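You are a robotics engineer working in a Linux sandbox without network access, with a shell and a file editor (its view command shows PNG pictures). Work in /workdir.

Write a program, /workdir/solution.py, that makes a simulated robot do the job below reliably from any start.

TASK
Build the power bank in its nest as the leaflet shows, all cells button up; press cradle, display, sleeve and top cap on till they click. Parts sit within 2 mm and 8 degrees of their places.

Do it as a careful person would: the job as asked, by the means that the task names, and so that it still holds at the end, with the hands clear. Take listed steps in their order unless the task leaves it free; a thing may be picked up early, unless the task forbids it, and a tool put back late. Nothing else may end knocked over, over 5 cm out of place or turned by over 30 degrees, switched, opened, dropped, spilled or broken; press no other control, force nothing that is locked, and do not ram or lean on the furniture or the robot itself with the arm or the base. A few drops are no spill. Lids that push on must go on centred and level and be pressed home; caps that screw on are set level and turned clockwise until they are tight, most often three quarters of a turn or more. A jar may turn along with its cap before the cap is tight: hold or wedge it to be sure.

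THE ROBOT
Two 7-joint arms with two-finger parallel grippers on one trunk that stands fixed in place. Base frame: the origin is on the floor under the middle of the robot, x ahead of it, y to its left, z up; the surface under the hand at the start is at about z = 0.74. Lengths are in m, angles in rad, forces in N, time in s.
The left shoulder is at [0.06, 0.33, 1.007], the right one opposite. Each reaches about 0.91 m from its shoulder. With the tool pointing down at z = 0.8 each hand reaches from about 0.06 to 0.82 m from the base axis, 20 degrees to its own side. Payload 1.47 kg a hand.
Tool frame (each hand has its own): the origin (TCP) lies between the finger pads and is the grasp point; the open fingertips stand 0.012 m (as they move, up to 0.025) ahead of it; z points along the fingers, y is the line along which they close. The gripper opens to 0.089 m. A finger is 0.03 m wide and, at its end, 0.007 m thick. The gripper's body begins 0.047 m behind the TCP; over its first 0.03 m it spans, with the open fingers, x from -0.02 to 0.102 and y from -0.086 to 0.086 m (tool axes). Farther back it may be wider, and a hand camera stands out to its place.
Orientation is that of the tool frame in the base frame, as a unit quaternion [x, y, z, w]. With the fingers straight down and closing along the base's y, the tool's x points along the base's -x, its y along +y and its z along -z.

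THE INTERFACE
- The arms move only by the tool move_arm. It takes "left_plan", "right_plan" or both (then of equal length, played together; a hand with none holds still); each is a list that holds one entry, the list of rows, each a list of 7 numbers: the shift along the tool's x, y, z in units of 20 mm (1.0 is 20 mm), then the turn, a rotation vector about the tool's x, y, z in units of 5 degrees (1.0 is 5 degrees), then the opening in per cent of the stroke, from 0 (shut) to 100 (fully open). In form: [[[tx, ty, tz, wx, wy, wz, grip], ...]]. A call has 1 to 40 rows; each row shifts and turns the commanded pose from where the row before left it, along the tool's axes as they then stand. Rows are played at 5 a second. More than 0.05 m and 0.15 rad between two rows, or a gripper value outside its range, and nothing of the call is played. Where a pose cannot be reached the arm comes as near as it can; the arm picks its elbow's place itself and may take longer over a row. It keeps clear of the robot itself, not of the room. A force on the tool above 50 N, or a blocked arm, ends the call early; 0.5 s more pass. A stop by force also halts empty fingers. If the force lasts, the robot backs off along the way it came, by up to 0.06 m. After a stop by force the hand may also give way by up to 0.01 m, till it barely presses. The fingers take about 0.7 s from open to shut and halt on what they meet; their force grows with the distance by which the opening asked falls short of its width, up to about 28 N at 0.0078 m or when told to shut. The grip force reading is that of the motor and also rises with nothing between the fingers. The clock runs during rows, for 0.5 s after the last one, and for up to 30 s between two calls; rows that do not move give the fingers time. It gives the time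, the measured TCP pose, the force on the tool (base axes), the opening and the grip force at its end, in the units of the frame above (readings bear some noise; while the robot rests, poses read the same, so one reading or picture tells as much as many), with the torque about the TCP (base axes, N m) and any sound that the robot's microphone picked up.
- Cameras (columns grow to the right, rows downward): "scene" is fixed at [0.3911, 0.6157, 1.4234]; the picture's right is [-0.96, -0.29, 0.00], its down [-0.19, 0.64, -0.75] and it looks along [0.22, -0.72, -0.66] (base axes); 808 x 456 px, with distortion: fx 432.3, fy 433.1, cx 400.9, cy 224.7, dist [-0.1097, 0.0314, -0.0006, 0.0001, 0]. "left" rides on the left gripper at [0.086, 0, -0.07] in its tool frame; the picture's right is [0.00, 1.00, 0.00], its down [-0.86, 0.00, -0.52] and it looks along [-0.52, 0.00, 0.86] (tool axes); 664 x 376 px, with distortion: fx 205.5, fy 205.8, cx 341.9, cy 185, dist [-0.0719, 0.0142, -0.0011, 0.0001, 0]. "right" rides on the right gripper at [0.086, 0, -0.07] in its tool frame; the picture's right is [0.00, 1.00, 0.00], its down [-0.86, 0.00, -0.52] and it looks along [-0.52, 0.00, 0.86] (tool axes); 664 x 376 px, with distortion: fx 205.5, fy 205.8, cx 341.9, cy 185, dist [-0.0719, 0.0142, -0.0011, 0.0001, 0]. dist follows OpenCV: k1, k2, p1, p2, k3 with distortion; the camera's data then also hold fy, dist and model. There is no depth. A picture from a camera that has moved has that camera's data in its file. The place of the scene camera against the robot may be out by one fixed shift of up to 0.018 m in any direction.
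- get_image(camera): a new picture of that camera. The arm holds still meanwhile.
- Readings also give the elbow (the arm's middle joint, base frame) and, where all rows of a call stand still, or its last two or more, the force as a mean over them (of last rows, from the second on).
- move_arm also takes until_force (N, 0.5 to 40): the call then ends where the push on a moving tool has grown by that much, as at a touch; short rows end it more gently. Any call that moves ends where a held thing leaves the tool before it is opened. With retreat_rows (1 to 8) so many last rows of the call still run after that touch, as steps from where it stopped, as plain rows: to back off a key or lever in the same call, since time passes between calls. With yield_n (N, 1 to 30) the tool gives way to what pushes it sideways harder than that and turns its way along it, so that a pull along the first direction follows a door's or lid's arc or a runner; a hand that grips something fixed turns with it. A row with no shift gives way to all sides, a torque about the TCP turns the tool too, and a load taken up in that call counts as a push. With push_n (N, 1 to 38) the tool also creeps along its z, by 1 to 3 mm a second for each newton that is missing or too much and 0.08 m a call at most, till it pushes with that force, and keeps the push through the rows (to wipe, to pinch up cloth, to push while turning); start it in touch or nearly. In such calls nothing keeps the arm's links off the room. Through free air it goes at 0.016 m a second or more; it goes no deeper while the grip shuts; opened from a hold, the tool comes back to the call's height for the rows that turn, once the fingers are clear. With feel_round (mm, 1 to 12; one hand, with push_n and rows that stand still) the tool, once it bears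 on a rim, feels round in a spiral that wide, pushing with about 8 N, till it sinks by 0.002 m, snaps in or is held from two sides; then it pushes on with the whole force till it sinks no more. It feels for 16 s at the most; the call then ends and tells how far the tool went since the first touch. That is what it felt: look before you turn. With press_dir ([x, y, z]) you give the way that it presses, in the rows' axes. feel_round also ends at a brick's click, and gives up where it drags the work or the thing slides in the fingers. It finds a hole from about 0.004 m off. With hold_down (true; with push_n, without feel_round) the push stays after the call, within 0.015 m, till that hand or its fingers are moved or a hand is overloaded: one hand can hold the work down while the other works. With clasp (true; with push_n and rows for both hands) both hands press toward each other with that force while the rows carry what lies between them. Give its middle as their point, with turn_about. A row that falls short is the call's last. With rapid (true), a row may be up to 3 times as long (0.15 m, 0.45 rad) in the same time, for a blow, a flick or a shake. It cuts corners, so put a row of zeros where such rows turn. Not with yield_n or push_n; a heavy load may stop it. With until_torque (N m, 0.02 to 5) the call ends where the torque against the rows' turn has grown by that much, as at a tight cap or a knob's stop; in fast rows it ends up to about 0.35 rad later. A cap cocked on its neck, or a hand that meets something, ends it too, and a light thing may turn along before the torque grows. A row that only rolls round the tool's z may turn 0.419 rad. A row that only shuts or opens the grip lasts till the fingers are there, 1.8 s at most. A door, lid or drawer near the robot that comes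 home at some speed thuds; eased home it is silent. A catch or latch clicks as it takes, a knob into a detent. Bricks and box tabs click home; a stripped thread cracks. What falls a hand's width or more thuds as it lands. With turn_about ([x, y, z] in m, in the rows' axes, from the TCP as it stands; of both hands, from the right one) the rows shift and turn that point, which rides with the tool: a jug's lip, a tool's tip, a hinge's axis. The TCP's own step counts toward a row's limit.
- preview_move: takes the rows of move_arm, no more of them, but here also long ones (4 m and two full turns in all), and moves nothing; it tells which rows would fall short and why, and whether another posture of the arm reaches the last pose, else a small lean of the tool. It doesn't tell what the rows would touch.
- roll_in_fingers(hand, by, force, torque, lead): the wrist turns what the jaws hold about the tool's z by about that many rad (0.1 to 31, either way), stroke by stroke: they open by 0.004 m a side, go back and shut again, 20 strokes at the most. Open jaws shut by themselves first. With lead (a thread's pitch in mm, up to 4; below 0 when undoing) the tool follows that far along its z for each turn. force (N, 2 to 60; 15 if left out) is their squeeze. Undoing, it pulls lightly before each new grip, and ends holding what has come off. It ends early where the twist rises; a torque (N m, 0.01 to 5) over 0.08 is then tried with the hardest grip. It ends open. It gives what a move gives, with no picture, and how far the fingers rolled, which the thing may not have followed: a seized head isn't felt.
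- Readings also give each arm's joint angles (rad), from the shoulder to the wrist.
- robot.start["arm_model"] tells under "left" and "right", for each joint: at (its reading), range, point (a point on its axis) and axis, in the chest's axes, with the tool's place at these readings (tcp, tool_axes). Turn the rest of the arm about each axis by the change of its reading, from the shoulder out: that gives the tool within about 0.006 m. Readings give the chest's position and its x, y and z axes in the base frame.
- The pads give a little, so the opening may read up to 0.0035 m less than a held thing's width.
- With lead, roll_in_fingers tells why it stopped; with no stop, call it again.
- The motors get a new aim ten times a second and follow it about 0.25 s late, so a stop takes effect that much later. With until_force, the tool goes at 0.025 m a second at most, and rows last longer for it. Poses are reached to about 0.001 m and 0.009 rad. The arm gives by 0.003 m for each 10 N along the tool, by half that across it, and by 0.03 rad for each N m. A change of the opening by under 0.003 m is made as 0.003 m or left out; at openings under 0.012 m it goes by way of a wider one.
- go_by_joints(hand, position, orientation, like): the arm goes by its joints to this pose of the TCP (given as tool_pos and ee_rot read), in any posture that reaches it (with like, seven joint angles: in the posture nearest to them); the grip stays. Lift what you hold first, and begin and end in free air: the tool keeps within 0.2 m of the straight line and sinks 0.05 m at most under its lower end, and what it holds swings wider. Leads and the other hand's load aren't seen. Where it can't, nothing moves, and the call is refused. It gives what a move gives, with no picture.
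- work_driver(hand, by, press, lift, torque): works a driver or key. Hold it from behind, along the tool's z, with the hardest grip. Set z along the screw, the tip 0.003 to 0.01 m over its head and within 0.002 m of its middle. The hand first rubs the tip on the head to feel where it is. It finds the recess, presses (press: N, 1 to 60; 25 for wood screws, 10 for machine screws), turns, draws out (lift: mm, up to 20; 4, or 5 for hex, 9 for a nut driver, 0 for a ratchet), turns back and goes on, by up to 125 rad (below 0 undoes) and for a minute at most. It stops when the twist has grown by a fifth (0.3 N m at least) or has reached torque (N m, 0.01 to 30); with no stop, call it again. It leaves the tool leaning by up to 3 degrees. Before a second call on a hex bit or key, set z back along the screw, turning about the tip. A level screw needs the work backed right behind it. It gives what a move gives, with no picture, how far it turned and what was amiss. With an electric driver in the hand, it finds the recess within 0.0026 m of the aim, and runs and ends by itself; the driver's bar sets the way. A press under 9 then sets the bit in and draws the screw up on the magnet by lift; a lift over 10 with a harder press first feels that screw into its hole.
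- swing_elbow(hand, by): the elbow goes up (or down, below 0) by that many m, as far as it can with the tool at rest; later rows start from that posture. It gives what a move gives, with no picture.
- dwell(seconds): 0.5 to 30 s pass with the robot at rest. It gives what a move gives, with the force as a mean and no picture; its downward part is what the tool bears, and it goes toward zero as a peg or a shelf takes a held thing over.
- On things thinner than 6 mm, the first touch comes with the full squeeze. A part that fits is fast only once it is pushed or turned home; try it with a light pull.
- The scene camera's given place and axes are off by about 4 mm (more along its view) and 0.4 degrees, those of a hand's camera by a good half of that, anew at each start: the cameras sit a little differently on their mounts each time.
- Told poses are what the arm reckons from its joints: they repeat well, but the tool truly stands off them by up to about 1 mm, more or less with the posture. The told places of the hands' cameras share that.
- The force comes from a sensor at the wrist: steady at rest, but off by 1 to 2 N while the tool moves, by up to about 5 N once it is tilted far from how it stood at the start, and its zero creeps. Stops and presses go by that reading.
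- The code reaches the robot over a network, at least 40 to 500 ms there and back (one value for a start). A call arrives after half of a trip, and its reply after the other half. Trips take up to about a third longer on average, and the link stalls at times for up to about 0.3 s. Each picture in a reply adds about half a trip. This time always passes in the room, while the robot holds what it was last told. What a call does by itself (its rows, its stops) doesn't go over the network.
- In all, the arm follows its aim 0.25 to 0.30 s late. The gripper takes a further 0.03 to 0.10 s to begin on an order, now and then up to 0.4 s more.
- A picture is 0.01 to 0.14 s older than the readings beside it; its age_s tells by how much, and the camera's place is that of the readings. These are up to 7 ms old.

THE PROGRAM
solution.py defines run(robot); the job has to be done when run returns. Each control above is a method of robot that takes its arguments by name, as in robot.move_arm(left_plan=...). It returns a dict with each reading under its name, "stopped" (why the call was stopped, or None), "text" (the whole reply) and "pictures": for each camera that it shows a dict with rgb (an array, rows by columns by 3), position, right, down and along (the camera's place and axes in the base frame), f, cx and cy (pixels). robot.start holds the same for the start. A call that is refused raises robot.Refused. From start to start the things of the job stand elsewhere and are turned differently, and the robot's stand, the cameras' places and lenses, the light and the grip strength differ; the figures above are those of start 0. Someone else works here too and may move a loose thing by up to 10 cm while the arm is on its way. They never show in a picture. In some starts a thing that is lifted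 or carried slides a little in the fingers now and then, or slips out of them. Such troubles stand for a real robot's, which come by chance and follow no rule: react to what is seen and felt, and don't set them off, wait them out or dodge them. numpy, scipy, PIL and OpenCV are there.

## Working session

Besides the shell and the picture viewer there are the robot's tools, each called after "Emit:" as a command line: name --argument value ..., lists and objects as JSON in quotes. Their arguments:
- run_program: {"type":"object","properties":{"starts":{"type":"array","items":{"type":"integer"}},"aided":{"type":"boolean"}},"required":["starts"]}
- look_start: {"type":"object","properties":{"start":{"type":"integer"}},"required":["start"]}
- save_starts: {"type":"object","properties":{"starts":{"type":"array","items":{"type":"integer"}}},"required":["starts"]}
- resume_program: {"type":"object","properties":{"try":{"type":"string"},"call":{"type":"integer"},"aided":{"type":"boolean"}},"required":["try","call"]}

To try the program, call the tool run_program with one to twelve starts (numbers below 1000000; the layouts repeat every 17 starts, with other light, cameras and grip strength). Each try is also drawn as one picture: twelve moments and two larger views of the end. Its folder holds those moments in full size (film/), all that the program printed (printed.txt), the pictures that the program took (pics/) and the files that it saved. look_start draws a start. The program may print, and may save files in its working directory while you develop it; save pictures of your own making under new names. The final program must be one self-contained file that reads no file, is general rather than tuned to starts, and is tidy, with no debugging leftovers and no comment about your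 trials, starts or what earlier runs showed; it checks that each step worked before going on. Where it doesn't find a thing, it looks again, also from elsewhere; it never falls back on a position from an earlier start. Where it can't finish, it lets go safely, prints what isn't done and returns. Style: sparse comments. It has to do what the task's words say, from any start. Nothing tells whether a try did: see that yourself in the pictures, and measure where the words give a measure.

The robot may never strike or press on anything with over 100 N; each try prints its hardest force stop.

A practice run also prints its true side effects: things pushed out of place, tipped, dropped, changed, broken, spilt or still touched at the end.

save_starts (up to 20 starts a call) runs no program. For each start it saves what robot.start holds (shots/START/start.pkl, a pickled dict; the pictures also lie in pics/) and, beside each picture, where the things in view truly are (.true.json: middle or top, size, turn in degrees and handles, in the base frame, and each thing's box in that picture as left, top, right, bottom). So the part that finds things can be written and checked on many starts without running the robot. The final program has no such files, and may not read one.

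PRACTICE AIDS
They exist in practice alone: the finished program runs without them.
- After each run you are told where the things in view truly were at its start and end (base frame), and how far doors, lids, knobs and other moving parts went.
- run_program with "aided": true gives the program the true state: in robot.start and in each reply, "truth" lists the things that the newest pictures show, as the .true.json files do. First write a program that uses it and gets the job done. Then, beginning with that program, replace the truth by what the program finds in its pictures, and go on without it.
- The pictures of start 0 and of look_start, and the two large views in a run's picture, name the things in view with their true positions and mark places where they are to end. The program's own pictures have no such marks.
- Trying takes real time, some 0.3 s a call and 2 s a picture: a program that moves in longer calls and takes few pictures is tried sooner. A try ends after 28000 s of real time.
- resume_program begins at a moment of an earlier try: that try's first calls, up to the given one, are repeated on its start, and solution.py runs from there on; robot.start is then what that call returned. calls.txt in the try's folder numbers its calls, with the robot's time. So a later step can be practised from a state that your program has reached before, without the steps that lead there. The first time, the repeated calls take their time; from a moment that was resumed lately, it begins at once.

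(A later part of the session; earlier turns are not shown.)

```bash
cd /workdir; cat src/c_parts.py
```

```text
# ---------------------------------------------------------------- the parts, in mm

PITCH = 20.4
SITES = [((i - 1.5) * PITCH, (j - 0.5) * PITCH) for i in range(4) for j in range(2)]
CORNERS = list(itertools.product((-1, 1), repeat=2))


def base_faces():
    faces = prism(oblong(0, 0, 43.8, 23.5), 3.5, 9.8, 'base')
    for x in (-PITCH, PITCH):
        faces += prism(circle(x, 0, 1.5, 8), 9.8, 12.5, 'pin', facets=1)
    return faces


def nest_faces():
    faces = prism(oblong(0, 0, 61.6, 41.7), 0, 3.5, 'nest') + base_faces()
    for i, j in CORNERS:
        faces += block(i * 44.2, i * 49.9, j * 9.8, j * 29.6, 3.5, 8.3, 'stop')
        faces += block(i * 30.3, i * 44.2, j * 23.9, j * 29.6, 3.5, 8.3, 'stop')
    return faces


def rack_faces():
    tube = grille(14.8, 14.8, [(0, 0, 10, 10)], 0, 20.1, 'rack', 'well')
    return [face for i in range(4) for j in range(2) for face in moved(tube, (i - 1.5) * 41.5, (j - 0.5) * 45.5)]


def plate_faces():
    faces = prism(oblong(0, 0, 39.5, 19.2), 0, 1.55, 'plate')
    for x, y in SITES:
        faces += prism(circle(x, y, 4.37), 1.55, 3.5, 'pad', facets=1)
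    for x in (-PITCH, PITCH):
        faces += lid(circle(x, 0, 1.7, 10), 1.57, 'eye') + lid(circle(x, 0, 1.7, 10)[::-1], -0.02, 'eye')
    return faces


def cradle_faces():
    return grille(41.45, 21.1, [(x, y, 9.56, 9.56) for x, y in SITES], 0, 28, 'cradle', 'pocket')


def cell_faces():
    side, end = circle(0, 0, 9, 20), circle(0, 0, 8.4, 20)
    return (lid(end[::-1], 0, 'foot') + band(end, 0, side, 0.5, 'wrap') + band(side, 0.5, side, 63.7, 'wrap')
            + band(side, 63.7, end, 64.2, 'shoulder') + lid(end, 64.2, 'shoulder')
            + lid(circle(0, 0, 7.1, 20), 64.22, 'ring') + prism(circle(0, 0, 3.6, 12), 64.2, 65.3, 'pole', facets=1))


def spacer_faces():
    faces = grille(41.3, 20.9, [(x, y, 9.7, 9.7) for x, y in SITES], 0, 8, 'rib', 'bay', 'spacer')
    faces += grille(41.3, 20.9, [(0, y, 39.8, 5.7) for y in (-PITCH / 2, PITCH / 2)], 8, 10.4, 'spacer', 'spacer')
    for i, j in CORNERS:
        faces += block(i * 39.3, i * 41.3, j * 12, j * 20.9, 10.4, 19.7, 'spacer')
        faces += block(i * 32.5, i * 39.3, j * 18.75, j * 20.9, 10.4, 19.7, 'spacer')
        faces += block(i * 33.5, i * 39.3, j * 16.1, j * 18.75, 10.4, 16.7, 'ledge')
    return faces


def bar_faces():
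    return prism(oblong(0, 0, 39, 4.95), 0, 1.15, 'bar') + prism(oblong(0, 0, 6.9, 1.1), 1.15, 7.6, 'bar')


def board_faces():
    faces = prism(oblong(0, 0, 38.7, 18.35), 0, 1.6, 'border') + lid(oblong(0, 0, 38.2, 17.85), 1.62, 'board')
    for y in (-8, 8):
        faces += prism(oblong(-26, y, 7.05, 3.35), 1.6, 11.8, 'port') + lid(oblong(-26, y, 6.55, 2.85), 11.82, 'mouth')
    for x, half_x, half_y in ((6, 12.35, 7.3), (28.9, 4.87, 4.87)):
        faces += grille(half_x + 1.15, half_y + 1.15, [(0, 0, half_x, half_y)], 1.6, 4.1, 'socket', 'socket', x=x)
    return faces


def display_faces():
    faces = prism(oblong(0, 0, 12, 6.9), 0, 9.5, 'screen', 'case')
    for i, j in CORNERS:
        faces += band(circle(i * 3.5, j * 2, 2.75, 10), 9.52, circle(i * 3.5, j * 2, 1.4, 10), 9.52, 'digit')
    return faces


def button_faces():
    return prism(circle(0, 0, 4.25), 0, 10.1, 'button', facets=1)


def sleeve_faces():
    return grille(43.65, 23.2, [(0, 0, 42.15, 21.7)], 0, 82, 'rim', 'lining', 'sleeve')


def cap_faces():
    holes = [(-26.2, -7.85, 6.5, 2.8), (-26.2, 7.85, 6.5, 2.8), (6.2, 0, 9.9, 4.75), (29.2, 0, 3.6, 3.6)]
    outline, hole = oblong(0, 0, 43.55, 23.3), circle(29.2, 0, 3.6)
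    faces = grille(43.55, 23.3, holes, 11.3, 12.95, 'cap', 'window') + walls(outline, 4, 11.3, 'cap')
    faces += band(circle(29.2, 0, 5.4), 12.95, hole, 12.95, 'cap') + walls(hole[::-1], 11.3, 12.95, 'window')
    faces += grille(41.95, 21.7, [(0, 0, 40.75, 20.5)], 0, 11.3, 'lip', 'lip')
    faces += band(oblong(0, 0, 41.95, 21.7), 4, outline, 4, 'lip') + lid(oblong(-26.2, 0, 6.5, 2.2), 12.97, 'print')
    for i, hole in enumerate(holes):
        faces += lid(oblong(*hole), 11.3, f'view{i}')
    return faces


def finger_faces(opening):
    tip, y = tip_ahead(opening) / MM - 0.9, opening / 2 / MM
    layers = ((bevelled(tip - 37.7, tip - 0.3, 14.7, 1.7), 0, 1.5), (bevelled(tip - 38, tip, 16.1, 1.7), 1.5, 6.9),
              (bevelled(tip - 48, tip - 7.8, 7.8, 3), 6.9, 14))
    return [(np.roll(corners, -1, 1), shade) for side in (-1, 1) for outline, y0, y1 in layers
            for corners, shade in prism(outline, *sorted((side * (y + y0), side * (y + y1))), 'finger')]


def linkage_faces(opening):
    tip, y = tip_ahead(opening) / MM, opening / 2 / MM
    link = [(y + 4, tip - 38), (y + 1, tip - 46), (13, -76), (50, -76), (y + 42, tip - 64), (y + 17, tip - 38)]
    return block(-22, 22, -48, 48, -90, -47, 'body') + [
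        (np.roll(corners, 1, 1), shade) for side in (-1, 1)
        for corners, shade in prism([(side * a, b) for a, b in link[::side]], -15, 15.5, 'link')]


def leaflet_faces():
    return [(apply(spin('y', 28), corners), shade) for corners, shade in block(0, 2, -225, 225, 0, 300, 'page')]


UPRIGHT, FLIPPED = [np.eye(4)], [spin('x', 180)]
ON_SIDE, ON_END = [spin('x', 90), spin('x', -90)], [spin('y', 90), spin('y', -90)]
HALF_TURNS = [spin(axis, 180) for axis in 'xyz']
TUMBLES = (UPRIGHT, ON_SIDE, FLIPPED, ON_END)


class Kind:
    """A sort of thing. `tone` covers `share` of it from above, its outline is sharpest `level` mm up, `period` is
    the turn that leaves it looking the same, `good` the score that tells it from others and `contrast` the least
    step in colour round its outline."""

    def __init__(self, name, faces, tone='', share=1, level=0, period=180, good=1, contrast=1, rests=(UPRIGHT,),
                 count=1):
        self.name, self.shape, self.tone, self.share, self.level = name, Shape(faces), tone, share, level * MM
        self.period, self.good, self.contrast, self.rests, self.count = period, good, contrast, rests, count
        self.size = self.shape.high - self.shape.low
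        self.small = self.size.max() < 0.03

    def turned(self, T, turn):
        return T @ pose(self.shape.middle) @ turn @ pose(-self.shape.middle)

    def unrolled(self, T):
        """A round thing's pose with its y axis level."""
        return T if self.period else T @ spin('z', np.degrees(np.arctan2(T[2, 1], T[2, 0])))


BASE, LEAFLET = Kind('base', base_faces()), Kind('leaflet', leaflet_faces())
NEST = Kind('nest', nest_faces(), 'grey', 0.9, 3.5, 180, 0.6)
RACK = Kind('rack', rack_faces(), 'pink', 0.4, 20, 180, 0.6)
PLATE = Kind('contact plate', plate_faces(), 'pale', 0.7, 7, 180, 0.55, 25)
CRADLE = Kind('cradle', cradle_faces(), 'black', 0.75, 28, 180, 0.5, 5, (UPRIGHT, ON_SIDE[:1], ON_END[:1]))
CELL = Kind('cell', cell_faces(), 'teal', 0.9, 9, 0, 0.36, 9, count=8)
SPACER = Kind('spacer', spacer_faces(), 'pale', 0.5, 10, 180, 0.6, 20, TUMBLES)
BAR = Kind('contact bar', bar_faces(), 'warm', 0.8, 7, 180, 0.55, 30, count=2)
BOARD = Kind('charging board', board_faces(), 'blue', 0.7, 7, 360, 0.4, 25)
DISPLAY = Kind('display', display_faces(), 'grey', 0.8, 10, 180, 0.35, 24, TUMBLES)
BUTTON = Kind('button', button_faces(), 'red', 0.6, 8, 0, 0.5, 35, (UPRIGHT, ON_SIDE[:1]))
SLEEVE = Kind('sleeve', sleeve_faces(), 'grey', 0.9, 82, 180, 0.5, 7, (ON_SIDE[:1], UPRIGHT, ON_END[:1]))
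CAP = Kind('top cap', cap_faces(), 'dark', 0.8, 13, 360, 0.45, 20, TUMBLES[:3])
STANDS = {kind: Kind('stand', prism(oblong(0, 0, *kind.size[:2] / MM * 0.35), -STAND / MM, 0, 'stand'))
          for kind in (PLATE, BAR, BOARD)}
LOOK_ALIKES = {PLATE: FLIPPED, CELL: FLIPPED, SPACER: FLIPPED, BOARD: [spin('z', 180)], DISPLAY: FLIPPED + ON_SIDE,
               BUTTON: [spin('z', yaw) @ spin('y', 90) for yaw in range(0, 180, 45)], SLEEVE: [spin('y', 90)],
               CAP: HALF_TURNS}
KINDS = (NEST, RACK, CELL, BOARD, BAR, BUTTON, SPACER, PLATE, CRADLE, SLEEVE, CAP, DISPLAY)
```

```bash
cd /workdir; cat src/h_build.py
```

```text
# ---------------------------------------------------------------- the job

# In mm: the place in the frame of the support, the heights above it at which the part meets a rim, the height under
# which it is surely in, and the height from which it may be let slide home.
Step = collections.namedtuple('Step', 'kind support place rims seated drop')
STEPS = [Step(PLATE, BASE, (0, 0, 9.8), (3.5,), 3.05, 2.8),
         Step(CRADLE, BASE, (0, 0, 9.8), (4,), 2.4, 0),
         *[Step(CELL, BASE, (x, y, 12.6), (65, 25), 19, 15) for x, y in SITES],
         Step(SPACER, BASE, (0, 0, 68.8), (9,), 2, 0),
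         *[Step(BAR, SPACER, (0, y, 8.8), (11, 2), 1, 0) for y in (PITCH / 2, -PITCH / 2)],
         Step(BOARD, SPACER, (0, 0, 16.7), (3,), 1.4, 0),
         Step(DISPLAY, BOARD, (6, 0, 1.7), (2.5,), 2.2, 0),
         Step(BUTTON, BOARD, (28.9, 0, 1.7), (2.5,), 1.1, 0),
         Step(SLEEVE, SPACER, (0, 0, -59), (79, 28), 4, 0),
         Step(CAP, SPACER, (0, 0, 19), (4,), 3, 0)]
CLICKING = (CRADLE, DISPLAY, SLEEVE, CAP)
# Places (x, y to the hand's own side) and pitches from which each hand looks over the table, in two rounds.
OUTLOOKS = (((0.42, 0.3, -10), (0.66, 0.3, -15), (0.66, 0.1, -15), (0.42, 0.1, -10)),
            ((0.34, 0.22, 0), (0.52, 0.38, -10), (0.68, 0.2, -25), (0.54, 0.18, -10), (0.54, 0.02, -10)))


class Builder:
    def __init__(self, robot):
        self.arms = [Arm(robot, 'left'), Arm(robot, 'right')]
        self.bench, self.nest, self.handled, self.stack, self.parked = None, None, None, [], set()

    @property
    def clicked(self):
        return any(arm.clicks for arm in self.arms)

    def loose(self, kind):
        return [thing for thing in self.bench.all(kind) if thing not in self.stack]

    def seat(self, step):
        support, = (thing for thing in self.stack if thing.kind is step.support)
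        return support.T @ pose(np.multiply(step.place, MM))

    # ---- moving about

    def clear_of_all(self, arm, tool):
        points = gripper_corners(tool, 0.0)
        if arm.load:
            points = np.r_[points, apply(tool @ arm.held, arm.load.kind.shape.corners)]
        ceiling = self.bench.ceiling(arm.load) if self.stack else 0.83
        return raised(tool, max(0, ceiling - points[:, 2].min()))

    def travel(self, arm, tool, jaws=None):
        """Goes over everything to this pose, or to as far above it as is safe."""
        self.park(self.arms[arm is self.arms[0]])
        self.parked.discard(arm)
        self.fly(arm, tool, jaws)

    def park(self, arm):
        if arm not in self.parked:
            self.fly(arm, downward((0.27, 0.42 * arm.side, 1.02), 100 * arm.side), None)
            self.parked.add(arm)

    def withdraw(self):
        for arm in self.arms:
            self.park(arm)
        for arm in self.arms:
            self.fly(arm, downward((0.28, 0.22 * arm.side, 1.02), 180), None)

    def fly(self, arm, tool, jaws):
        start, end = self.clear_of_all(arm, arm.aim), self.clear_of_all(arm, tool)
        near = norm(rotvec(inv(start) @ end)) < 0.3 and norm(end[:3, 3] - start[:3, 3]) < 0.12
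        if near and arm.sure and abs(arm.joints[2]) < 0.15:
            return arm.go(start, start, end, jaws=jaws)
        joints, first, sag = arm.chain.solve(end, 0.015), arm.chain.solve(start, 0.015), 0
        if joints is None:
            raise Trouble('a pose is out of reach')
        if first is not None:
            way = [arm.chain.forward(first + share * (joints - first))[0] for share in np.linspace(0, 1, 9)]
            sag = max(0, max(self.clear_of_all(arm, T)[2, 3] - T[2, 3] for T in way) - 0.005)
        if start[2, 3] + sag > arm.aim[2, 3] + 0.003:
            arm.go(raised(start, sag))
        arm.by_joints(raised(end, sag), joints)
        arm.go(end, jaws=jaws)

    def hover(self, arm, tool, point, distance, jaws=None):
        """Goes to a pose turned like the tool from which the camera looks steeply down on the point."""
        for slant, height in ((0.35, 1), (0.7, 1), (1.0, 1), (1.0, 0.8), (0.0, 1), (0.0, 0.8)):
            ray = unit(slant * (tool @ CAMERA)[:3, 2] + (1 - slant) * tool[:3, 2])
            view = pose(point - height * distance * ray - (tool @ CAMERA)[:3, 3]) @ tool
            view[:3, 3] += ray / min(ray[2], -0.6) * (self.clear_of_all(arm, view)[2, 3] - view[2, 3])
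            view = self.clear_of_all(arm, view)
            leaflet = apply(self.bench.leaflet.T, dots(LEAFLET))
            roomy = clearance(view, STROKE, leaflet) > 0.015 and self.bench.has_room_for(view)
            if roomy and arm.chain.solve(view) is not None:
                return self.travel(arm, view, jaws)
        self.travel(arm, tool, jaws)

    # ---- looking

    def survey(self, outlooks):
        pictures = {}
        for arm in sorted(self.arms, key=lambda arm: arm in self.parked):
            for x, y, pitch in outlooks:
                self.travel(arm, downward((x, y * arm.side, 0.92), 180, pitch), None if arm.jaws == STROKE else STROKE)
                pictures[arm.look()] = arm
        return pictures

    def calibrate(self, arm, pictures, nest_views=()):
        """Finds how the camera sits on its mount, from the open fingers and from opposite views of the nest."""
        fingers = []
        for picture in pictures:
            whole, picture.hand = picture.hand, apply(picture.tool, Shape(linkage_faces(picture.opening)).quads)
            match = fit(Shape(finger_faces(picture.opening)), picture.tool, [picture], (4, 4, 4, 0.3, 0.3, 0.3))
            fingers.append(offsets(CAMERA @ inv(picture.frame) @ match.T))
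            picture.hand = whole
        fingers = twist(np.median(fingers, 0) * UNITS)
        seen = [CAMERA @ inv(picture.frame) @ self.observe(self.nest, [picture], (3, 3, 3, 1, 1, 1)).T
                for picture in nest_views]

        def misfit(x):
            error = twist(x * UNITS)
            nests = [picture.tool @ error @ T for picture, T in zip(nest_views, seen)]
            return np.concatenate([x / (3, 3, 3, 0.2, 0.2, 0.2),
                                   offsets(error @ fingers) / (0.12, 0.04, 0.15, 0.12, 0.3, 0.1),
                                   *(offsets(inv(a) @ b) / (0.15, 0.15, 1, 0.4, 0.4, 1)
                                     for a, b in zip(nests, nests[1:]))])

        arm.mount = twist(least_squares(misfit, np.zeros(6)).x * UNITS) @ CAMERA
        log('calibrate', arm.hand, offsets(arm.mount @ inv(CAMERA)), quiet=True)
        for picture in (*pictures, *nest_views):
            picture.frame = picture.tool @ arm.mount

    def get_ready(self):
        """Calibrates the cameras and finds the nest and all the parts."""
        for arm in self.arms:
            arm.raise_elbow()
        pictures = self.survey(OUTLOOKS[0])
        own = {arm: [picture for picture in pictures if pictures[picture] is arm] for arm in self.arms}
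        for arm in self.arms:
            self.calibrate(arm, own[arm])
        pictures = list(pictures)
        self.bench = Bench(pictures)
        for kind in KINDS:
            self.bench.search(kind, pictures)
        self.find_missing(pictures[:], {})
        if NEST in self.bench.missing():
            raise Trouble('the nest is not to be seen')
        self.nest, = self.bench.all(NEST)
        self.nest.T = self.nest.T @ spin('z', 180 * (self.nest.T[1, 0] > 0))
        for i, arm in enumerate(sorted(self.arms, key=lambda arm: arm in self.parked)):
            views = []
            for yaw in (90, 270):
                self.travel(arm, arm.chain.within_reach(downward(self.nest.T[:3, 3] + 0.11 * UP, yaw) @ shift(-0.05)))
                views.append(arm.look())
            self.calibrate(arm, own[arm], views)
            seen = levelled(self.observe(self.nest, views, (3, 3, 3, 0, 0, 1)).T)
            log('nest', arm.hand, seen[:3, 3] / MM, round(yaw_of(seen), 2))
            self.nest.T = self.nest.T if i else seen
            arm.rebase(self.nest.T[:3, 3] - seen[:3, 3])
        self.bench.table = self.nest.T[2, 3] - MAT
        for thing in self.bench.things:
            thing.T = self.bench.settled(thing.kind, thing.T)
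        self.bench.stands = [Thing(STANDS[kind], thing.T) for kind in STANDS for thing in self.bench.all(kind)]
        self.stack = [Thing(BASE, self.nest.T)]
        self.bench.things += self.stack
        self.bench.at_first = [Thing(thing.kind, thing.T) for thing in self.bench.things]

    def hunt(self, kind, pictures, hunches):
        """Looks from two sides at the likeliest place for a missing thing; tells whether it is there."""
        guess, bench = self.bench.likeliest(kind, pictures, hunches), self.bench
        if not guess:
            return False
        arm = self.arms[int(guess.middle[1] < 0)]
        point = np.clip(guess.top + 0.06 * UP, (0.3, -0.4, 0), (bench.leaflet.T[0, 3] - 0.04, 0.4, 1))
        for yaw in (90, 270):
            self.travel(arm, arm.chain.within_reach(self.clear_of_all(arm, downward(point, yaw))), STROKE)
            pictures.append(arm.look())
        match = bench.examine(kind, [guess.T], bench.views(pictures), tumbled=True)
        level = bench.grounded(kind, match.T)
        askew = offsets(inv(level) @ match.T) / np.repeat([1, 8 if kind.small else 1], 3)
        thing = Thing(kind, level if norm(askew) < 1.8 + 0.4 * kind.small else match.T)
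        thing.take_after(hunches)
        found = match.score > kind.good - 0.08 and not bench.is_taken(thing)
        log('HUNT', kind.name, found, round(float(match.score), 2), guess.middle / MM, round(tilt_of(guess.T)), thing.middle / MM, round(tilt_of(thing.T), 1))
        (bench.things if found else bench.decoys).append(thing if found else guess)
        return found

    def find_missing(self, pictures, hunches):
        for tries in range(3):
            if tries == 1 and self.bench.missing():
                pictures += self.survey(OUTLOOKS[1])
            for kind in self.bench.missing():
                while kind in self.bench.missing() and self.hunt(kind, pictures, hunches.get(kind, [])):
                    pass

    def review(self, step):
        """Empties the hands and finds the loose things anew."""
        self.put_aside()
        pictures, bench, hunches = list(self.survey(OUTLOOKS[0])), self.bench, collections.defaultdict(list)
        bench.follow(self.nest, pictures)
        loose = [thing for thing in bench.things if thing not in (self.nest, *self.stack)]
        bench.things = [self.nest, *self.stack]
        views = bench.views(pictures)
        for thing in loose:
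            if not thing.lost and thing is not self.handled:
                bench.confirm(thing, views)
        for thing in [thing for thing in loose if thing not in bench.things]:
            hunches[thing.kind] += [thing.T, bench.grounded(thing.kind, thing.T)]
        if step.kind in bench.missing():
            seated = Thing(step.kind, self.seat(step))
            seated.take_after(hunches[step.kind])
            bench.confirm(seated, views)
            hunches[step.kind].append(raised(seated.T, step.rims[-1] * MM))
        self.find_missing(pictures, hunches)

    def observe(self, thing, pictures, leeway, starts=(), pivot=None):
        near = [other for other in self.bench.things if other is not thing and norm(other.middle - thing.middle) < 0.16]
        starts = starts or [thing.T]
        matches = [fit(thing.kind.shape, T, pictures, leeway, cover=quads_of(near), pivot=pivot) for T in starts]
        for match, T in zip(matches, starts):
            match.T = match.T @ spin('z', 0 if thing.kind.period else -yaw_of(inv(T) @ match.T))
            match.score -= 0.02 * (T is not starts[0]) + 0.1 * any(2 * match.contrast < m.contrast for m in matches)
        return best_of(matches)

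    def recognise(self, thing, pictures, flat):
        """Fits a loose thing, which may lie otherwise than was thought."""
        kind = thing.kind
        starts = [kind.turned(thing.T, turn) for turn in LOOK_ALIKES.get(kind, ())]
        starts = [thing.T] + [self.bench.grounded(kind, T) if flat else T for T in starts]
        if kind.small:
            nudges = np.diag([2.5, 2.5, 3, 15, 15, 0] * UNITS)[:2 if flat else 5]
            starts += [pose(thing.middle) @ twist(nudge) @ pose(-thing.middle) @ thing.T
                       for nudge in (*nudges, *-nudges)]
        leeway = (4, 4, 0.2, 0, 0, 30 if kind is BUTTON else 5) if flat else (4, 4, 2.5, 6, 6, 6)
        match = self.observe(thing, pictures, leeway, starts)
        if match.score < 0.8 * kind.good:
            starts = [shift(x, y) @ T for x, y in circle(0, 0, 0.007, 5) for T in starts]
            match = best_of([match, self.observe(thing, pictures, (4, 4, 1, 4, 4, 10), starts)])
        turn = rotvec(inv(thing.T) @ match.T)
        if kind.small and not flat and 0.15 < norm(turn) < 0.3:  # so small a thing's lean is not seen well
            match.T = kind.turned(match.T, twist(np.r_[0, 0, 0, -turn / 2]))
        return match

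    def sight(self, thing, grasp):
        """Looks closely at a loose thing; gives the pictures if it lies as the grasp was planned for."""
        arm, kind, before = grasp.arm, thing.kind, thing.T
        self.hover(arm, thing.T @ grasp.hold, thing.top, 0.12, grasp.opening)
        pictures, flat = [arm.look()], self.bench.lies_flat(kind, thing.T)
        if not flat or tilt_of(arm.aim) < 150:
            self.travel(arm, thing.T @ grasp.hold)
            pictures.append(arm.look())
        match = self.recognise(thing, pictures, flat)
        log('sight', kind.name, round(float(match.score), 2), offsets(inv(before) @ match.T), apply(match.T, kind.shape.middle) / MM, tilt_of(match.T).round(1), len(pictures))
        doubted = sum(norm(decoy.middle - thing.middle) < 0.008 for decoy in self.bench.decoys)
        if match.score < (0.7 - 0.15 * doubted) * kind.good:
            self.bench.decoys.append(thing)
            raise Trouble(f'the {kind.name} is not where it was seen')
        thing.T, thing.score = self.bench.settled(kind, match.T) if flat else levelled(match.T), match.score
        return pictures if still_suits(grasp, before, thing.T) else None

    def check_ends(self, thing, match):
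        if match.reversed:
            thing.turn_over()
            for arm in self.arms:
                if arm.load is thing:
                    arm.take(thing, inv(arm.T) @ thing.T)
            raise Trouble(f'the {thing.kind.name} is the other way round')

    def check_load(self, arm, picture):
        """Corrects the pose of what the hand holds, which may have slid down or swung in the fingers."""
        thing, tool = arm.load, picture.tool
        plumb = spin('y', np.degrees(np.arctan2(-tool[2, 0], -tool[2, 2])))
        thing.T, pads = tool @ arm.held, tool @ shift(z=tip_ahead(arm.opening) - 4 * MM) @ plumb
        matches = []
        for sink, swing in itertools.product((0, 0.5, 4.5, 9), (0.6, 8)):
            start = pads @ shift(z=sink * MM) @ inv(pads) @ thing.T
            match = self.observe(thing, [picture], (0.5, 0.25, 5 if sink else 0.15, 1, swing, 0.3), [start], pads)
< truncated lines 275-414 >
...rce)
            if match.score > 0.5 * thing.kind.good:
                thing.T = match.T
            tool = thing.T @ second.hold
            if back:
                self.check_ends(thing, match)
                taker.go(tool @ shift(z=-back))
        taken = taker.move(tool, stride=0.004, until_force=5) and self.grip(thing, second)
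        log('taken', taken, taker.stopped, taker.force)
        empty = giver if taken else taker
        empty.load = None
        empty.go(empty.aim @ shift(z=-0.09), jaws=(first if taken else second).opening, stride=0.015)
        if not taken:
            raise Trouble(f'the {thing.kind.name} was missed')
        match = self.observe(thing, [taker.look()], (0.7, 0.25, 0.7, 1, 2, 0.5), [taker.T @ taker.held], taker.T)
        log('received', round(float(match.score), 2), offsets(inv(taker.T) @ match.T @ inv(taker.held)))
        taker.take(thing, inv(taker.T) @ match.T)

    def nudge(self, thing, stroke):
        """Drags the plate along or round by its outer pads, and looks how far it has followed."""
        start, planner = self.bench.grounded(PLATE, thing.T), Planner(self.bench, self.arms, thing)
        places = [start @ twist(share * stroke * UNITS) for share in np.linspace(1, 0, 7)]
        holds = [downward((0, 0, 1.55 * MM + tip_ahead(0.07)), yaw) for yaw in (90, 270)]
        arm, hold = min(itertools.product(self.arms, holds), key=lambda choice: (choice[0] in self.parked)
                        + sum(planner.strain(choice[0], T, choice[1]) for T in places[::6]))
        tool = start @ hold
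        log('NUDGE', arm.hand, start[:2, 3] / MM, round(yaw_of(start)), stroke)
        self.travel(arm, tool, 0.07)
        arm.go(raised(tool, thing.top[2] - start[2, 3] + 0.003))
        arm.move(raised(tool, -0.003), stride=2 * MM, until_force=2)
        log('  on it', offsets(inv(tool) @ arm.T), arm.force)
        arm.move(places[0] @ inv(start) @ arm.aim, stride=0.003, push_n=2)
        log('  slid', offsets(inv(places[0] @ hold) @ arm.T), arm.force, arm.stopped)
        arm.go(raised(arm.T, 0.02))
        self.hover(arm, tool, places[2][:3, 3], 0.12)
        match = self.observe(thing, [arm.look()], (4, 4, 0.5, 2, 2, 8), places)
        log('  then', round(float(match.score), 2), offsets(inv(start) @ match.T))
        if match.score < PLATE.good:
            raise Trouble(f'the {PLATE.name} is not where it was slid to')
        thing.T = self.bench.settled(PLATE, match.T)

    def slide(self, thing):
        """The plate is too thin to be taken off the mat, so it is slid till one end stands out over the mat's edge."""
        if tilt_of(thing.T) > 25 or thing.middle[2] < self.bench.table + MAT:
            raise Trouble(f'the {PLATE.name} cannot be taken hold of')
        for goal in Planner(self.bench, self.arms, thing).slide_way():
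            log('SLIDE TO', goal[:2, 3] / MM, round(yaw_of(goal)))
            for _ in range(10):
                turn = wrap(yaw_of(goal) - yaw_of(thing.T), 180)
                way = (goal - thing.T)[:2, 3] @ goal[:2, 0] * np.sign(goal[:, 0] @ thing.T[:, 0]) / MM
                if abs(turn) > 6:
                    self.nudge(thing, np.r_[0, 0, 0, 0, 0, np.clip(2.2 * turn, -40, 40)])
                elif abs(way) > 3:
                    self.nudge(thing, np.r_[np.clip(way + np.sign(way), -50, 50), 0, 0, 0, 0, 0])
                else:
                    break

    def put_aside(self):
        for arm in [arm for arm in self.arms if arm.load]:
            planner, hold = Planner(self.bench, [arm], arm.load, arm.T @ arm.held), inv(arm.held)
            hanging = (arm.T if tilt_of(arm.T) > 125 else spin('y', 180)) @ arm.held
            places = planner.free_stands() + planner.free_places(levelled(pose(R=hanging[:3, :3]), 60))
            costs = [min(planner.strain(arm, T, hold), 100) + 20 * (i >= len(planner.free_stands()))
                     + min(planner.crowding(raised(T, 4 * MM), hold, arm.width + 0.006, MM), 50)
                     for i, T in enumerate(places)]
            self.set_down(arm, places[np.argmin(costs)])

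    def lower(self, arm, step, home):
        """Lowers the part to its place, feeling for the way at a rim; tells how many mm it stayed above it."""
        def height(T):
            return (T[2, 3] - home[2, 3]) / MM

        points, end = Planner(self.bench, self.arms, arm.load).points, -4
        if step.kind is CELL:
            end = next((h for h in range(2, step.drop)
                        if clearance(raised(home, h * MM), arm.opening + 0.004, points) > 1.5 * MM), step.drop)
        for _ in step.rims:
            heights = [height(arm.aim)]
            while heights[-1] > end:
                near = any(-4 < heights[-1] - rim < 5 for rim in (*step.rims, 0))
                heights.append(max(end, heights[-1] - (1.3 if near else 4.5)))
            arm.move(*(raised(home, h * MM) for h in heights), until_force=3)
            log('lower', (arm.T[:3, 3] - home[:3, 3]) / MM, arm.force)
            before = height(arm.T)
            if before < step.seated or self.clicked and step.kind in CLICKING:
                break
            arm.feel()
            log('FEEL', (arm.T[:3, 3] - home[:3, 3]) / MM, arm.force, arm.stopped[28:70])
            if height(arm.T) < step.seated + 0.3 or height(arm.T) > before - 1.5:
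                break
            home = raised(arm.aim, -height(arm.aim) * MM)
        return height(arm.T)

    def insert(self, arm, step, turn):
        """Brings the held part into its place, or so near to it that it can be pressed in."""
        def home():
            return self.seat(step) @ turn @ inv(arm.held)

        kind, start = step.kind, (step.rims[0] + 4) * MM
        for tries, (x, y) in enumerate([(0, 0)] + circle(0, 0, 0.8 * MM, 3)):
            top = np.r_[self.seat(step)[:2, 3], max(thing.top[2] for thing in self.stack)]
            self.hover(arm, home(), top, 0.14)
            picture = arm.look()
            self.check_load(arm, picture)
            self.track(step, [picture])
            above = self.clear_of_all(arm, raised(home(), start))
            arm.go(above, above, raised(home(), start))
            if kind is not CAP:
                self.check_load(arm, arm.look())
            aim = shift(x, y) @ home()
            height = self.lower(arm, step, aim)
            astray = norm((arm.T - aim)[:2, 3]) > 3 * MM and kind not in (CELL, BAR, SLEEVE)
            if height < (4 if kind is BAR else step.seated + (2 if tries == 3 else 0.3)) and not astray:
                if kind in CLICKING and kind is not CAP and height < step.seated + 0.3 and not self.clicked:
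                    arm.push(19 if kind is SLEEVE else 36, aim[2, 3] - 3 * MM)
                return
            arm.go(raised(arm.aim, 3 * MM), raised(aim, (height + 3) * MM), raised(aim, start), stride=0.004)
        raise Trouble(f'the {kind.name} does not go in')

    def across(self, arm, point):
        """The pose at this point that has the fingers down and closing across the power bank."""
        return downward(point, yaw_of(self.stack[-1].T) + 90 + 90 * arm.side)

    def press(self, arm, step, thing):
        """Presses a part home with the fingertips, rubbing it in if it lies on a rim; tells whether it got there."""
        kind = step.kind
        height = {PLATE: 0.0031, SPACER: 0.0104}.get(kind, kind.size[2])
        tool = self.across(arm, np.r_[thing.top[:2], self.seat(step)[2, 3] + height + tip_ahead(0)])
        self.travel(arm, tool, 0.0)
        arm.move(raised(tool, -0.004), stride=2 * MM, until_force=3)
        log('TOUCH', (arm.T[:3, 3] - tool[:3, 3]) / MM, arm.force)

        def gap():
            return (arm.T[2, 3] - tool[2, 3]) / MM

        if (step.seated + 0.3 if kind in CLICKING else 1.3) < gap() < step.rims[-1] + 2:
            arm.feel()
            log('RUB', (arm.T[:3, 3] - tool[:3, 3]) / MM, arm.force, arm.stopped[28:70])
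        if kind in CLICKING:
            if -1.5 < gap() < step.seated + 1 and not self.clicked:
                arm.push(38, tool[2, 3] - 3 * MM)
            return self.clicked
        if kind in (CELL, SPACER) and 1.3 < gap() < step.seated + 3:
            arm.push(20, tool[2, 3])
        return abs(gap()) < 1.3

    def press_sleeve(self, arm, step, sleeve):
        """Presses with the roots of the fingers. The sleeve latches only one way up and looks the same both ways,
        so without a click it is drawn off again as a thing that stands on its head."""
        sleeve.T = self.seat(step)
        tool = self.across(arm, sleeve.top - 0.038 * UP)
        self.travel(arm, tool, 0.058)
        arm.go(tool, stride=0.005, until_force=5)
        arm.move(jaws=0.038)
        gripped = abs(arm.opening - SLEEVE.size[1]) < 3.5 * MM
        if gripped:
            arm.push(38, tool[2, 3] - 6 * MM)
        arm.go(tool, raised(tool, 0.041), jaws=0.054, stride=0.012)
        if gripped and not self.clicked:
            arm.move(jaws=0.038)
            log('REGRIP', round(arm.opening / MM, 1), arm.force)
            sleeve.turn_over()
            arm.take(sleeve, inv(arm.T) @ sleeve.T)
        arm.go(raised(tool, 0.126), stride=0.004 if arm.load else 0.02)
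        return self.clicked

    # ---- the steps

    def route(self, step, thing):
        """The grasps that bring a part to its place or else to a better place, and whether it is the former."""
        goals = [self.seat(step) @ spin('z', yaw) for yaw in range(0, 360, step.kind.period or 45)]
        planner, drop = Planner(self.bench, self.arms, thing), step.drop * MM
        if any(arm.load for arm in self.arms):
            return planner.relay(goals, drop), True
        direct = planner.best(goals, drop) if tilt_of(thing.T) < 50 else []
        if cost_of(direct) < 10:
            return direct, True
        places = planner.free_stands() or planner.free_places(np.eye(4))
        detour = planner.lay(places)
        then = detour and Planner(self.bench, self.arms, thing, detour[0].goal).best(goals, drop)
        if direct and cost_of(direct) < cost_of(then) + 6:
            return direct, True
        if then and (direct or cost_of(detour) < 22):
            return detour, False
        long = step.kind in (CELL, SLEEVE)
        relay = planner.relay(goals, drop) if long else planner.relay(places[:24:2] if places[4:] else places)
        if cost_of(relay) < cost_of(detour) + cost_of(then):
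            return relay, long
        return detour or planner.shuffle(), False

    def plan(self, step):
        """The handiest part for this step, with its route."""
        def awkward(thing):
            distance, tilt = norm((thing.middle - self.nest.middle)[:2]), tilt_of(thing.T)
            return thing.stuck, distance < 0.04 and tilt < 5, tilt > 20 and distance > 0.07, distance

        for thing in sorted(self.loose(step.kind), key=awkward):
            grasps, direct = self.route(step, thing)
            if grasps or step.kind is PLATE:
                return thing, grasps, direct
        why = 'cannot be taken hold of' if self.loose(step.kind) else 'is not to be seen'
        raise Trouble(f'the {step.kind.name} {why}')

    def finish(self, arm, step, thing):
        """Checks a part that was let go at its place and presses it if need be; tells whether it is home."""
        kind = step.kind
        seen = (kind not in CLICKING or kind is CAP and not self.clicked) and self.inspect(arm, step, thing)
        done, seat = self.clicked if kind in CLICKING else seen, self.seat(step)
        error = offsets(inv(seat) @ thing.T) * (1, 1, 0, 0, 0, 1) * (done and kind in (PLATE, SPACER, BAR, BOARD))
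        centred = norm(thing.middle[:2] - seat[:2, 3]) < (2.2 if kind is CAP else 3.5) * MM
        if not done and centred and kind not in (BOARD, BUTTON):
            done = (self.press_sleeve if kind is SLEEVE else self.press)(arm, step, thing)
        if done:
            thing.T = seat @ twist(error * UNITS)
            self.stack.append(thing)
        return done

    def advance(self, step):
        """One go at a step; tells whether the part is in its place by now."""
        for thing in self.loose(step.kind):
            error = inv(self.seat(step)) @ thing.T
            askew = max(tilt_of(error), abs(wrap(yaw_of(error), step.kind.period or 1)))
            if norm(error[:2, 3]) < 3.5 * MM and askew < 6 and error[2, 3] < (step.seated + 2) * MM:
                arm = min(self.arms, key=lambda arm: arm in self.parked)
                self.hover(arm, self.across(arm, thing.top), thing.top, 0.13)
                if self.finish(arm, step, thing):
                    return True
        thing, grasps, direct = self.plan(step)
        self.handled = thing
        if not grasps:
            self.slide(thing)
            return False
        first, arm, goal = grasps[0], grasps[-1].arm, grasps[-1].goal
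        turn = inv(self.seat(step)) @ goal
        for grasp, T in zip(grasps, (thing.T, goal)): log('grasp', grasp.arm.hand, 'direct' if direct else 'STAGE', round(grasp.cost, 1), grasp.hold[:3, 3] / MM, round(180 - tilt_of(T @ grasp.hold)), round(grasp.width / MM))
        if not first.arm.load:
            pictures = self.sight(thing, first)
            if not pictures or not self.pick(thing, first, pictures):
                return False
        if len(grasps) > 1:
            self.hand_over(*grasps)
        if not direct:
            self.set_down(arm, goal)
            return False
        self.insert(arm, step, turn)
        self.release(arm, 0.004)
        done = self.finish(arm, step, thing)
        if not done and step.kind is not SLEEVE:
            raise Trouble(f'the {step.kind.name} is not home')
        return done

    def build(self):
        """Works through the steps, looking over the table again after each mishap."""
        mishaps, goes, in_doubt = 0, 0, False
        while len(self.stack) <= len(STEPS) and mishaps < 8 and goes < 24:
            goes += 1
            try:
                if not self.stack:
                    self.get_ready()
                step = STEPS[len(self.stack) - 1]
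                if in_doubt:
                    self.review(step)
                in_doubt = False
                log.save(self)
                if self.advance(step):
                    mishaps = goes = self.arms[0].clicks = self.arms[1].clicks = 0
            except Trouble as trouble:
                print(f'{trouble}; looking again')
                log('TROUBLE', trouble)
                mishaps, in_doubt = mishaps + 1, True


def run(robot):
    builder = Builder(robot)
    for action in (builder.build, builder.put_aside, builder.withdraw):
        try:
            action()
        except Exception as error:
            log.trace()
            print(f'stopped: {error!r}')
    left = [step.kind.name for step in STEPS[max(len(builder.stack) - 1, 0):]]
    print('not done: ' + ', '.join(left) if left else 'the power bank is built')
```

```bash
cd /workdir; sed -n 268,420p src/h_build.py
```

```text
        thing, tool = arm.load, picture.tool
        plumb = spin('y', np.degrees(np.arctan2(-tool[2, 0], -tool[2, 2])))
        thing.T, pads = tool @ arm.held, tool @ shift(z=tip_ahead(arm.opening) - 4 * MM) @ plumb
        matches = []
        for sink, swing in itertools.product((0, 0.5, 4.5, 9), (0.6, 8)):
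            start = pads @ shift(z=sink * MM) @ inv(pads) @ thing.T
            match = self.observe(thing, [picture], (0.5, 0.25, 5 if sink else 0.15, 1, swing, 0.3), [start], pads)
            risen = (inv(pads) @ match.T @ inv(tool @ arm.taken) @ pads)[2, 3] < -0.5 * MM
            out = apply(inv(tool) @ match.T, thing.kind.shape.corners)[:, 2].min() > tip_ahead(arm.opening) - MM
            match.score -= 0.025 * (swing > 1) + (1 if risen or out else 0.022 + 0.007 * sink) * (sink > 0)
            matches.append(match)
        log('in hand', thing.kind.name, np.array([m.score for m in matches]), (['', 'SWUNG'] + 3 * ['SLID', 'SLIDSWUNG'])[matches.index(best_of(matches))], offsets(inv(pads) @ best_of(matches).T @ inv(thing.T) @ pads))
        thing.T = best_of(matches).T
        arm.held = inv(tool) @ thing.T

    def track(self, step, pictures):
        """Corrects where the step's support stands, with all that is on it."""
        upper = self.stack[[thing.kind for thing in self.stack].index(step.support):]
        T = upper[0].T
        others = [thing for thing in self.bench.things if thing not in upper and norm(thing.middle - T[:3, 3]) < 0.25]
        match = fit(merged(upper, T), T, pictures, (2, 2, 0.2, 0, 0, 1), cover=quads_of(others), rounds=6)
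        log('track', step.support.name, round(float(match.score), 2), offsets(inv(T) @ match.T)[[0, 1, 2, 5]], offsets(inv(self.nest.T) @ match.T)[[0, 1, 5]])
        if match.score < 0.15 or norm((match.T - self.nest.T)[:2, 3]) > 4 * MM:
            raise Trouble(f'the {step.support.name} is not to be seen in the nest')
        correction = shift(*match.T[:2, 3], T[2, 3]) @ spin('z', yaw_of(match.T)) @ inv(T)
        for thing in upper:
            thing.T = correction @ thing.T

    def inspect(self, arm, step, thing):
        """Looks at a part that was let go, if need be from above too; tells whether it is in its place. The button
        always gets both looks, since from one side it may seem to stand when it has toppled."""
        kind = thing.kind
        pictures, top, left = [arm.look()] * (kind is BUTTON), shift(z=kind.size[2]), thing.T
        for heights in ((0,), (0, 4, 10, 16, 22))[len(pictures):]:
            thing.T = self.seat(step)
            if pictures:
                self.hover(arm, arm.aim, thing.top, 0.1 if kind.small else 0.13)
            pictures.append(arm.look())
            if kind is not CAP:
                self.track(step, pictures)
            seat = self.seat(step)
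            starts = [raised(seat, h * MM) for h in heights] + [left] * (len(pictures) > 1)
            match = self.observe(thing, pictures, (1, 1, 1.5, 3, 3, 3), starts)
            if kind is BUTTON:
                starts = [kind.turned(seat, spin('z', yaw) @ spin('y', 70)) for yaw in range(0, 360, 45)]
                toppled = self.observe(thing, pictures, (1.5, 1.5, 2, 15, 15, 20), starts)
                log('toppled', round(float(match.score), 2), round(float(toppled.score), 2), round(tilt_of(toppled.T)))
                match = toppled if toppled.score > match.score and 30 < tilt_of(toppled.T) < 150 else match
            thing.T, error = match.T, offsets(inv(seat @ top) @ match.T @ top)
            thing.score = self.bench.novelty(thing, pictures) * (not match.reversed)
            log('inspect', kind.name, round(float(match.score), 2), error, round(thing.score, 2))
            low = -1.8 < error[2] < (2.3 if kind is BOARD else min(step.seated, 1.8))
            if low and max(norm(error[:2]), norm(error[3:]) / 3) < 1.8 and thing.score > kind.good / 4:
                return True
        self.check_ends(thing, match)
        if thing.score < kind.good / 4:
            raise Trouble(f'the {kind.name} is not to be seen in its place')
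        return False

    # ---- handling

    def grip(self, thing, grasp):
        """Shuts the jaws if they have got round the thing; tells whether they hold it."""
        arm, tool = grasp.arm, thing.T @ grasp.hold
        if norm(offsets(inv(tool) @ arm.T)[[0, 2]]) > 2:
            log('NOT REACHED', offsets(inv(tool) @ arm.T)[:3], arm.force)
            return False
        arm.move(jaws=grasp.width - 0.009)
        log('gripped', round(arm.opening / MM, 1), offsets(inv(tool) @ arm.T)[:3], arm.force)
        if abs(arm.opening - grasp.width) > 1.3 * MM + 0.01 * grasp.width:
            return False
        miss = offsets(inv(tool) @ arm.T) * (1, 0, 1, 0, 1, 0)
        arm.take(thing, inv(grasp.hold @ twist(miss * UNITS)))
        return True

    def pick(self, thing, grasp, pictures):
        """Takes hold of a thing and lifts it a little; tells whether it came free."""
        arm, kind = grasp.arm, thing.kind
        away = backed_off(thing.T @ grasp.hold, grasp.opening, kind, thing.T)
        above = self.clear_of_all(arm, away)
        arm.go(above, above, away)
        last = arm.look()
        match = self.observe(thing, [last], (2, 2, 0.2, 0.5, 0.5, 3))
        log('last look', round(float(match.score), 2), offsets(inv(thing.T) @ match.T))
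        unsure = match.reversed or kind.small and not self.bench.lies_flat(kind, thing.T)
        if unsure or norm(apply(match.T, kind.shape.middle) - thing.middle) > 1.2 * MM:
            both = self.recognise(thing, [*pictures, last], flat=False)
            log('BOTH', round(float(both.score), 2), offsets(inv(thing.T) @ both.T))
            again = self.observe(thing, [last], (0.5,) * 6, [both.T])
            log('AGAIN', round(float(again.score), 2), offsets(inv(both.T) @ again.T))
            enough = 0.4 * (thing.score + max(match.score, 0.7 * thing.score))
            if both.score > enough and again.score > 0.45 * thing.score:
                before, thing.T, match = thing.T, levelled(both.T), both
                if not still_suits(grasp, before, thing.T):
                    return False
                arm.go(away := backed_off(thing.T @ grasp.hold, grasp.opening, kind, thing.T))
        if match.score < 0.45 * thing.score or norm(apply(match.T, kind.shape.middle) - thing.middle) > 3 * MM:
            raise Trouble(f'the {kind.name} has moved')
        tool = thing.T @ grasp.hold
        if arm.move(tool, stride=0.004, until_force=5):
            arm.trim(tool[2, 3])
        if not self.grip(thing, grasp):
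            self.bench.failed.append(tool)
            arm.go(away, jaws=grasp.opening)
            raise Trouble(f'the {kind.name} was missed')
        if arm.force[2] > 2.5 or arm.move(raised(arm.aim, 0.008), stride=0.004, until_force=5):
            return True
        if thing.stuck and arm.ease_out():
            return True
        log('STUCK', arm.force)
        thing.stuck += 1
        arm.move(tool)
        self.release(arm, grasp.opening - grasp.width)
        return False

    def release(self, arm, gap):
        thing, arm.load = arm.load, None
        thing.T = arm.T @ arm.held
        away = backed_off(arm.aim, arm.opening + gap, thing.kind, thing.T)
        arm.go(away, self.clear_of_all(arm, away), jaws=arm.opening + gap, stride=0.02)

    def set_down(self, arm, goal):
        thing = arm.load
        self.travel(arm, goal @ inv(arm.held))
        self.check_load(arm, arm.look())
        tool = goal @ inv(arm.held)
        spare = gripper_corners(tool, arm.opening)[:, 2].min() - self.bench.table - MAT - 0.5 * MM
        low = raised(tool, -(min(spare, 0.004) if thing.kind.small else 0.004))
        arm.go(self.clear_of_all(arm, tool), raised(low, 0.019))
        arm.move(low, stride=1.2 * MM, until_force=2)
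        log('set down', offsets(inv(tool) @ arm.T)[:3], arm.force)
        self.release(arm, 0.011)
        thing.T = goal

    def hand_over(self, first, second):
        """Passes a thing from one hand to the other."""
        giver, taker, thing = first.arm, second.arm, first.arm.load
        self.travel(giver, first.goal @ inv(giver.held))
        self.check_load(giver, giver.look())
        self.parked.discard(taker)
        self.fly(taker, thing.T @ second.hold @ STANDOFF, second.opening)
        pictures, pads = [], giver.T @ shift(z=tip_ahead(giver.opening) - 4 * MM)
        for back in (0.05, 0):
            pictures.append(taker.look())
            pictures[-1].hand = np.concatenate([pictures[-1].hand, hand_quads(giver.T, giver.opening)])
            match = self.observe(thing, pictures, (2, 1.5, 2, 1.5, 4, 1.5), pivot=pads)
            log('offered', round(float(match.score), 2), offsets(inv(thing.T @ second.hold) @ match.T @ second.hold), taker.force)
            if match.score > 0.5 * thing.kind.good:
                thing.T = match.T
            tool = thing.T @ second.hold
            if back:
                self.check_ends(thing, match)
                taker.go(tool @ shift(z=-back))
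```

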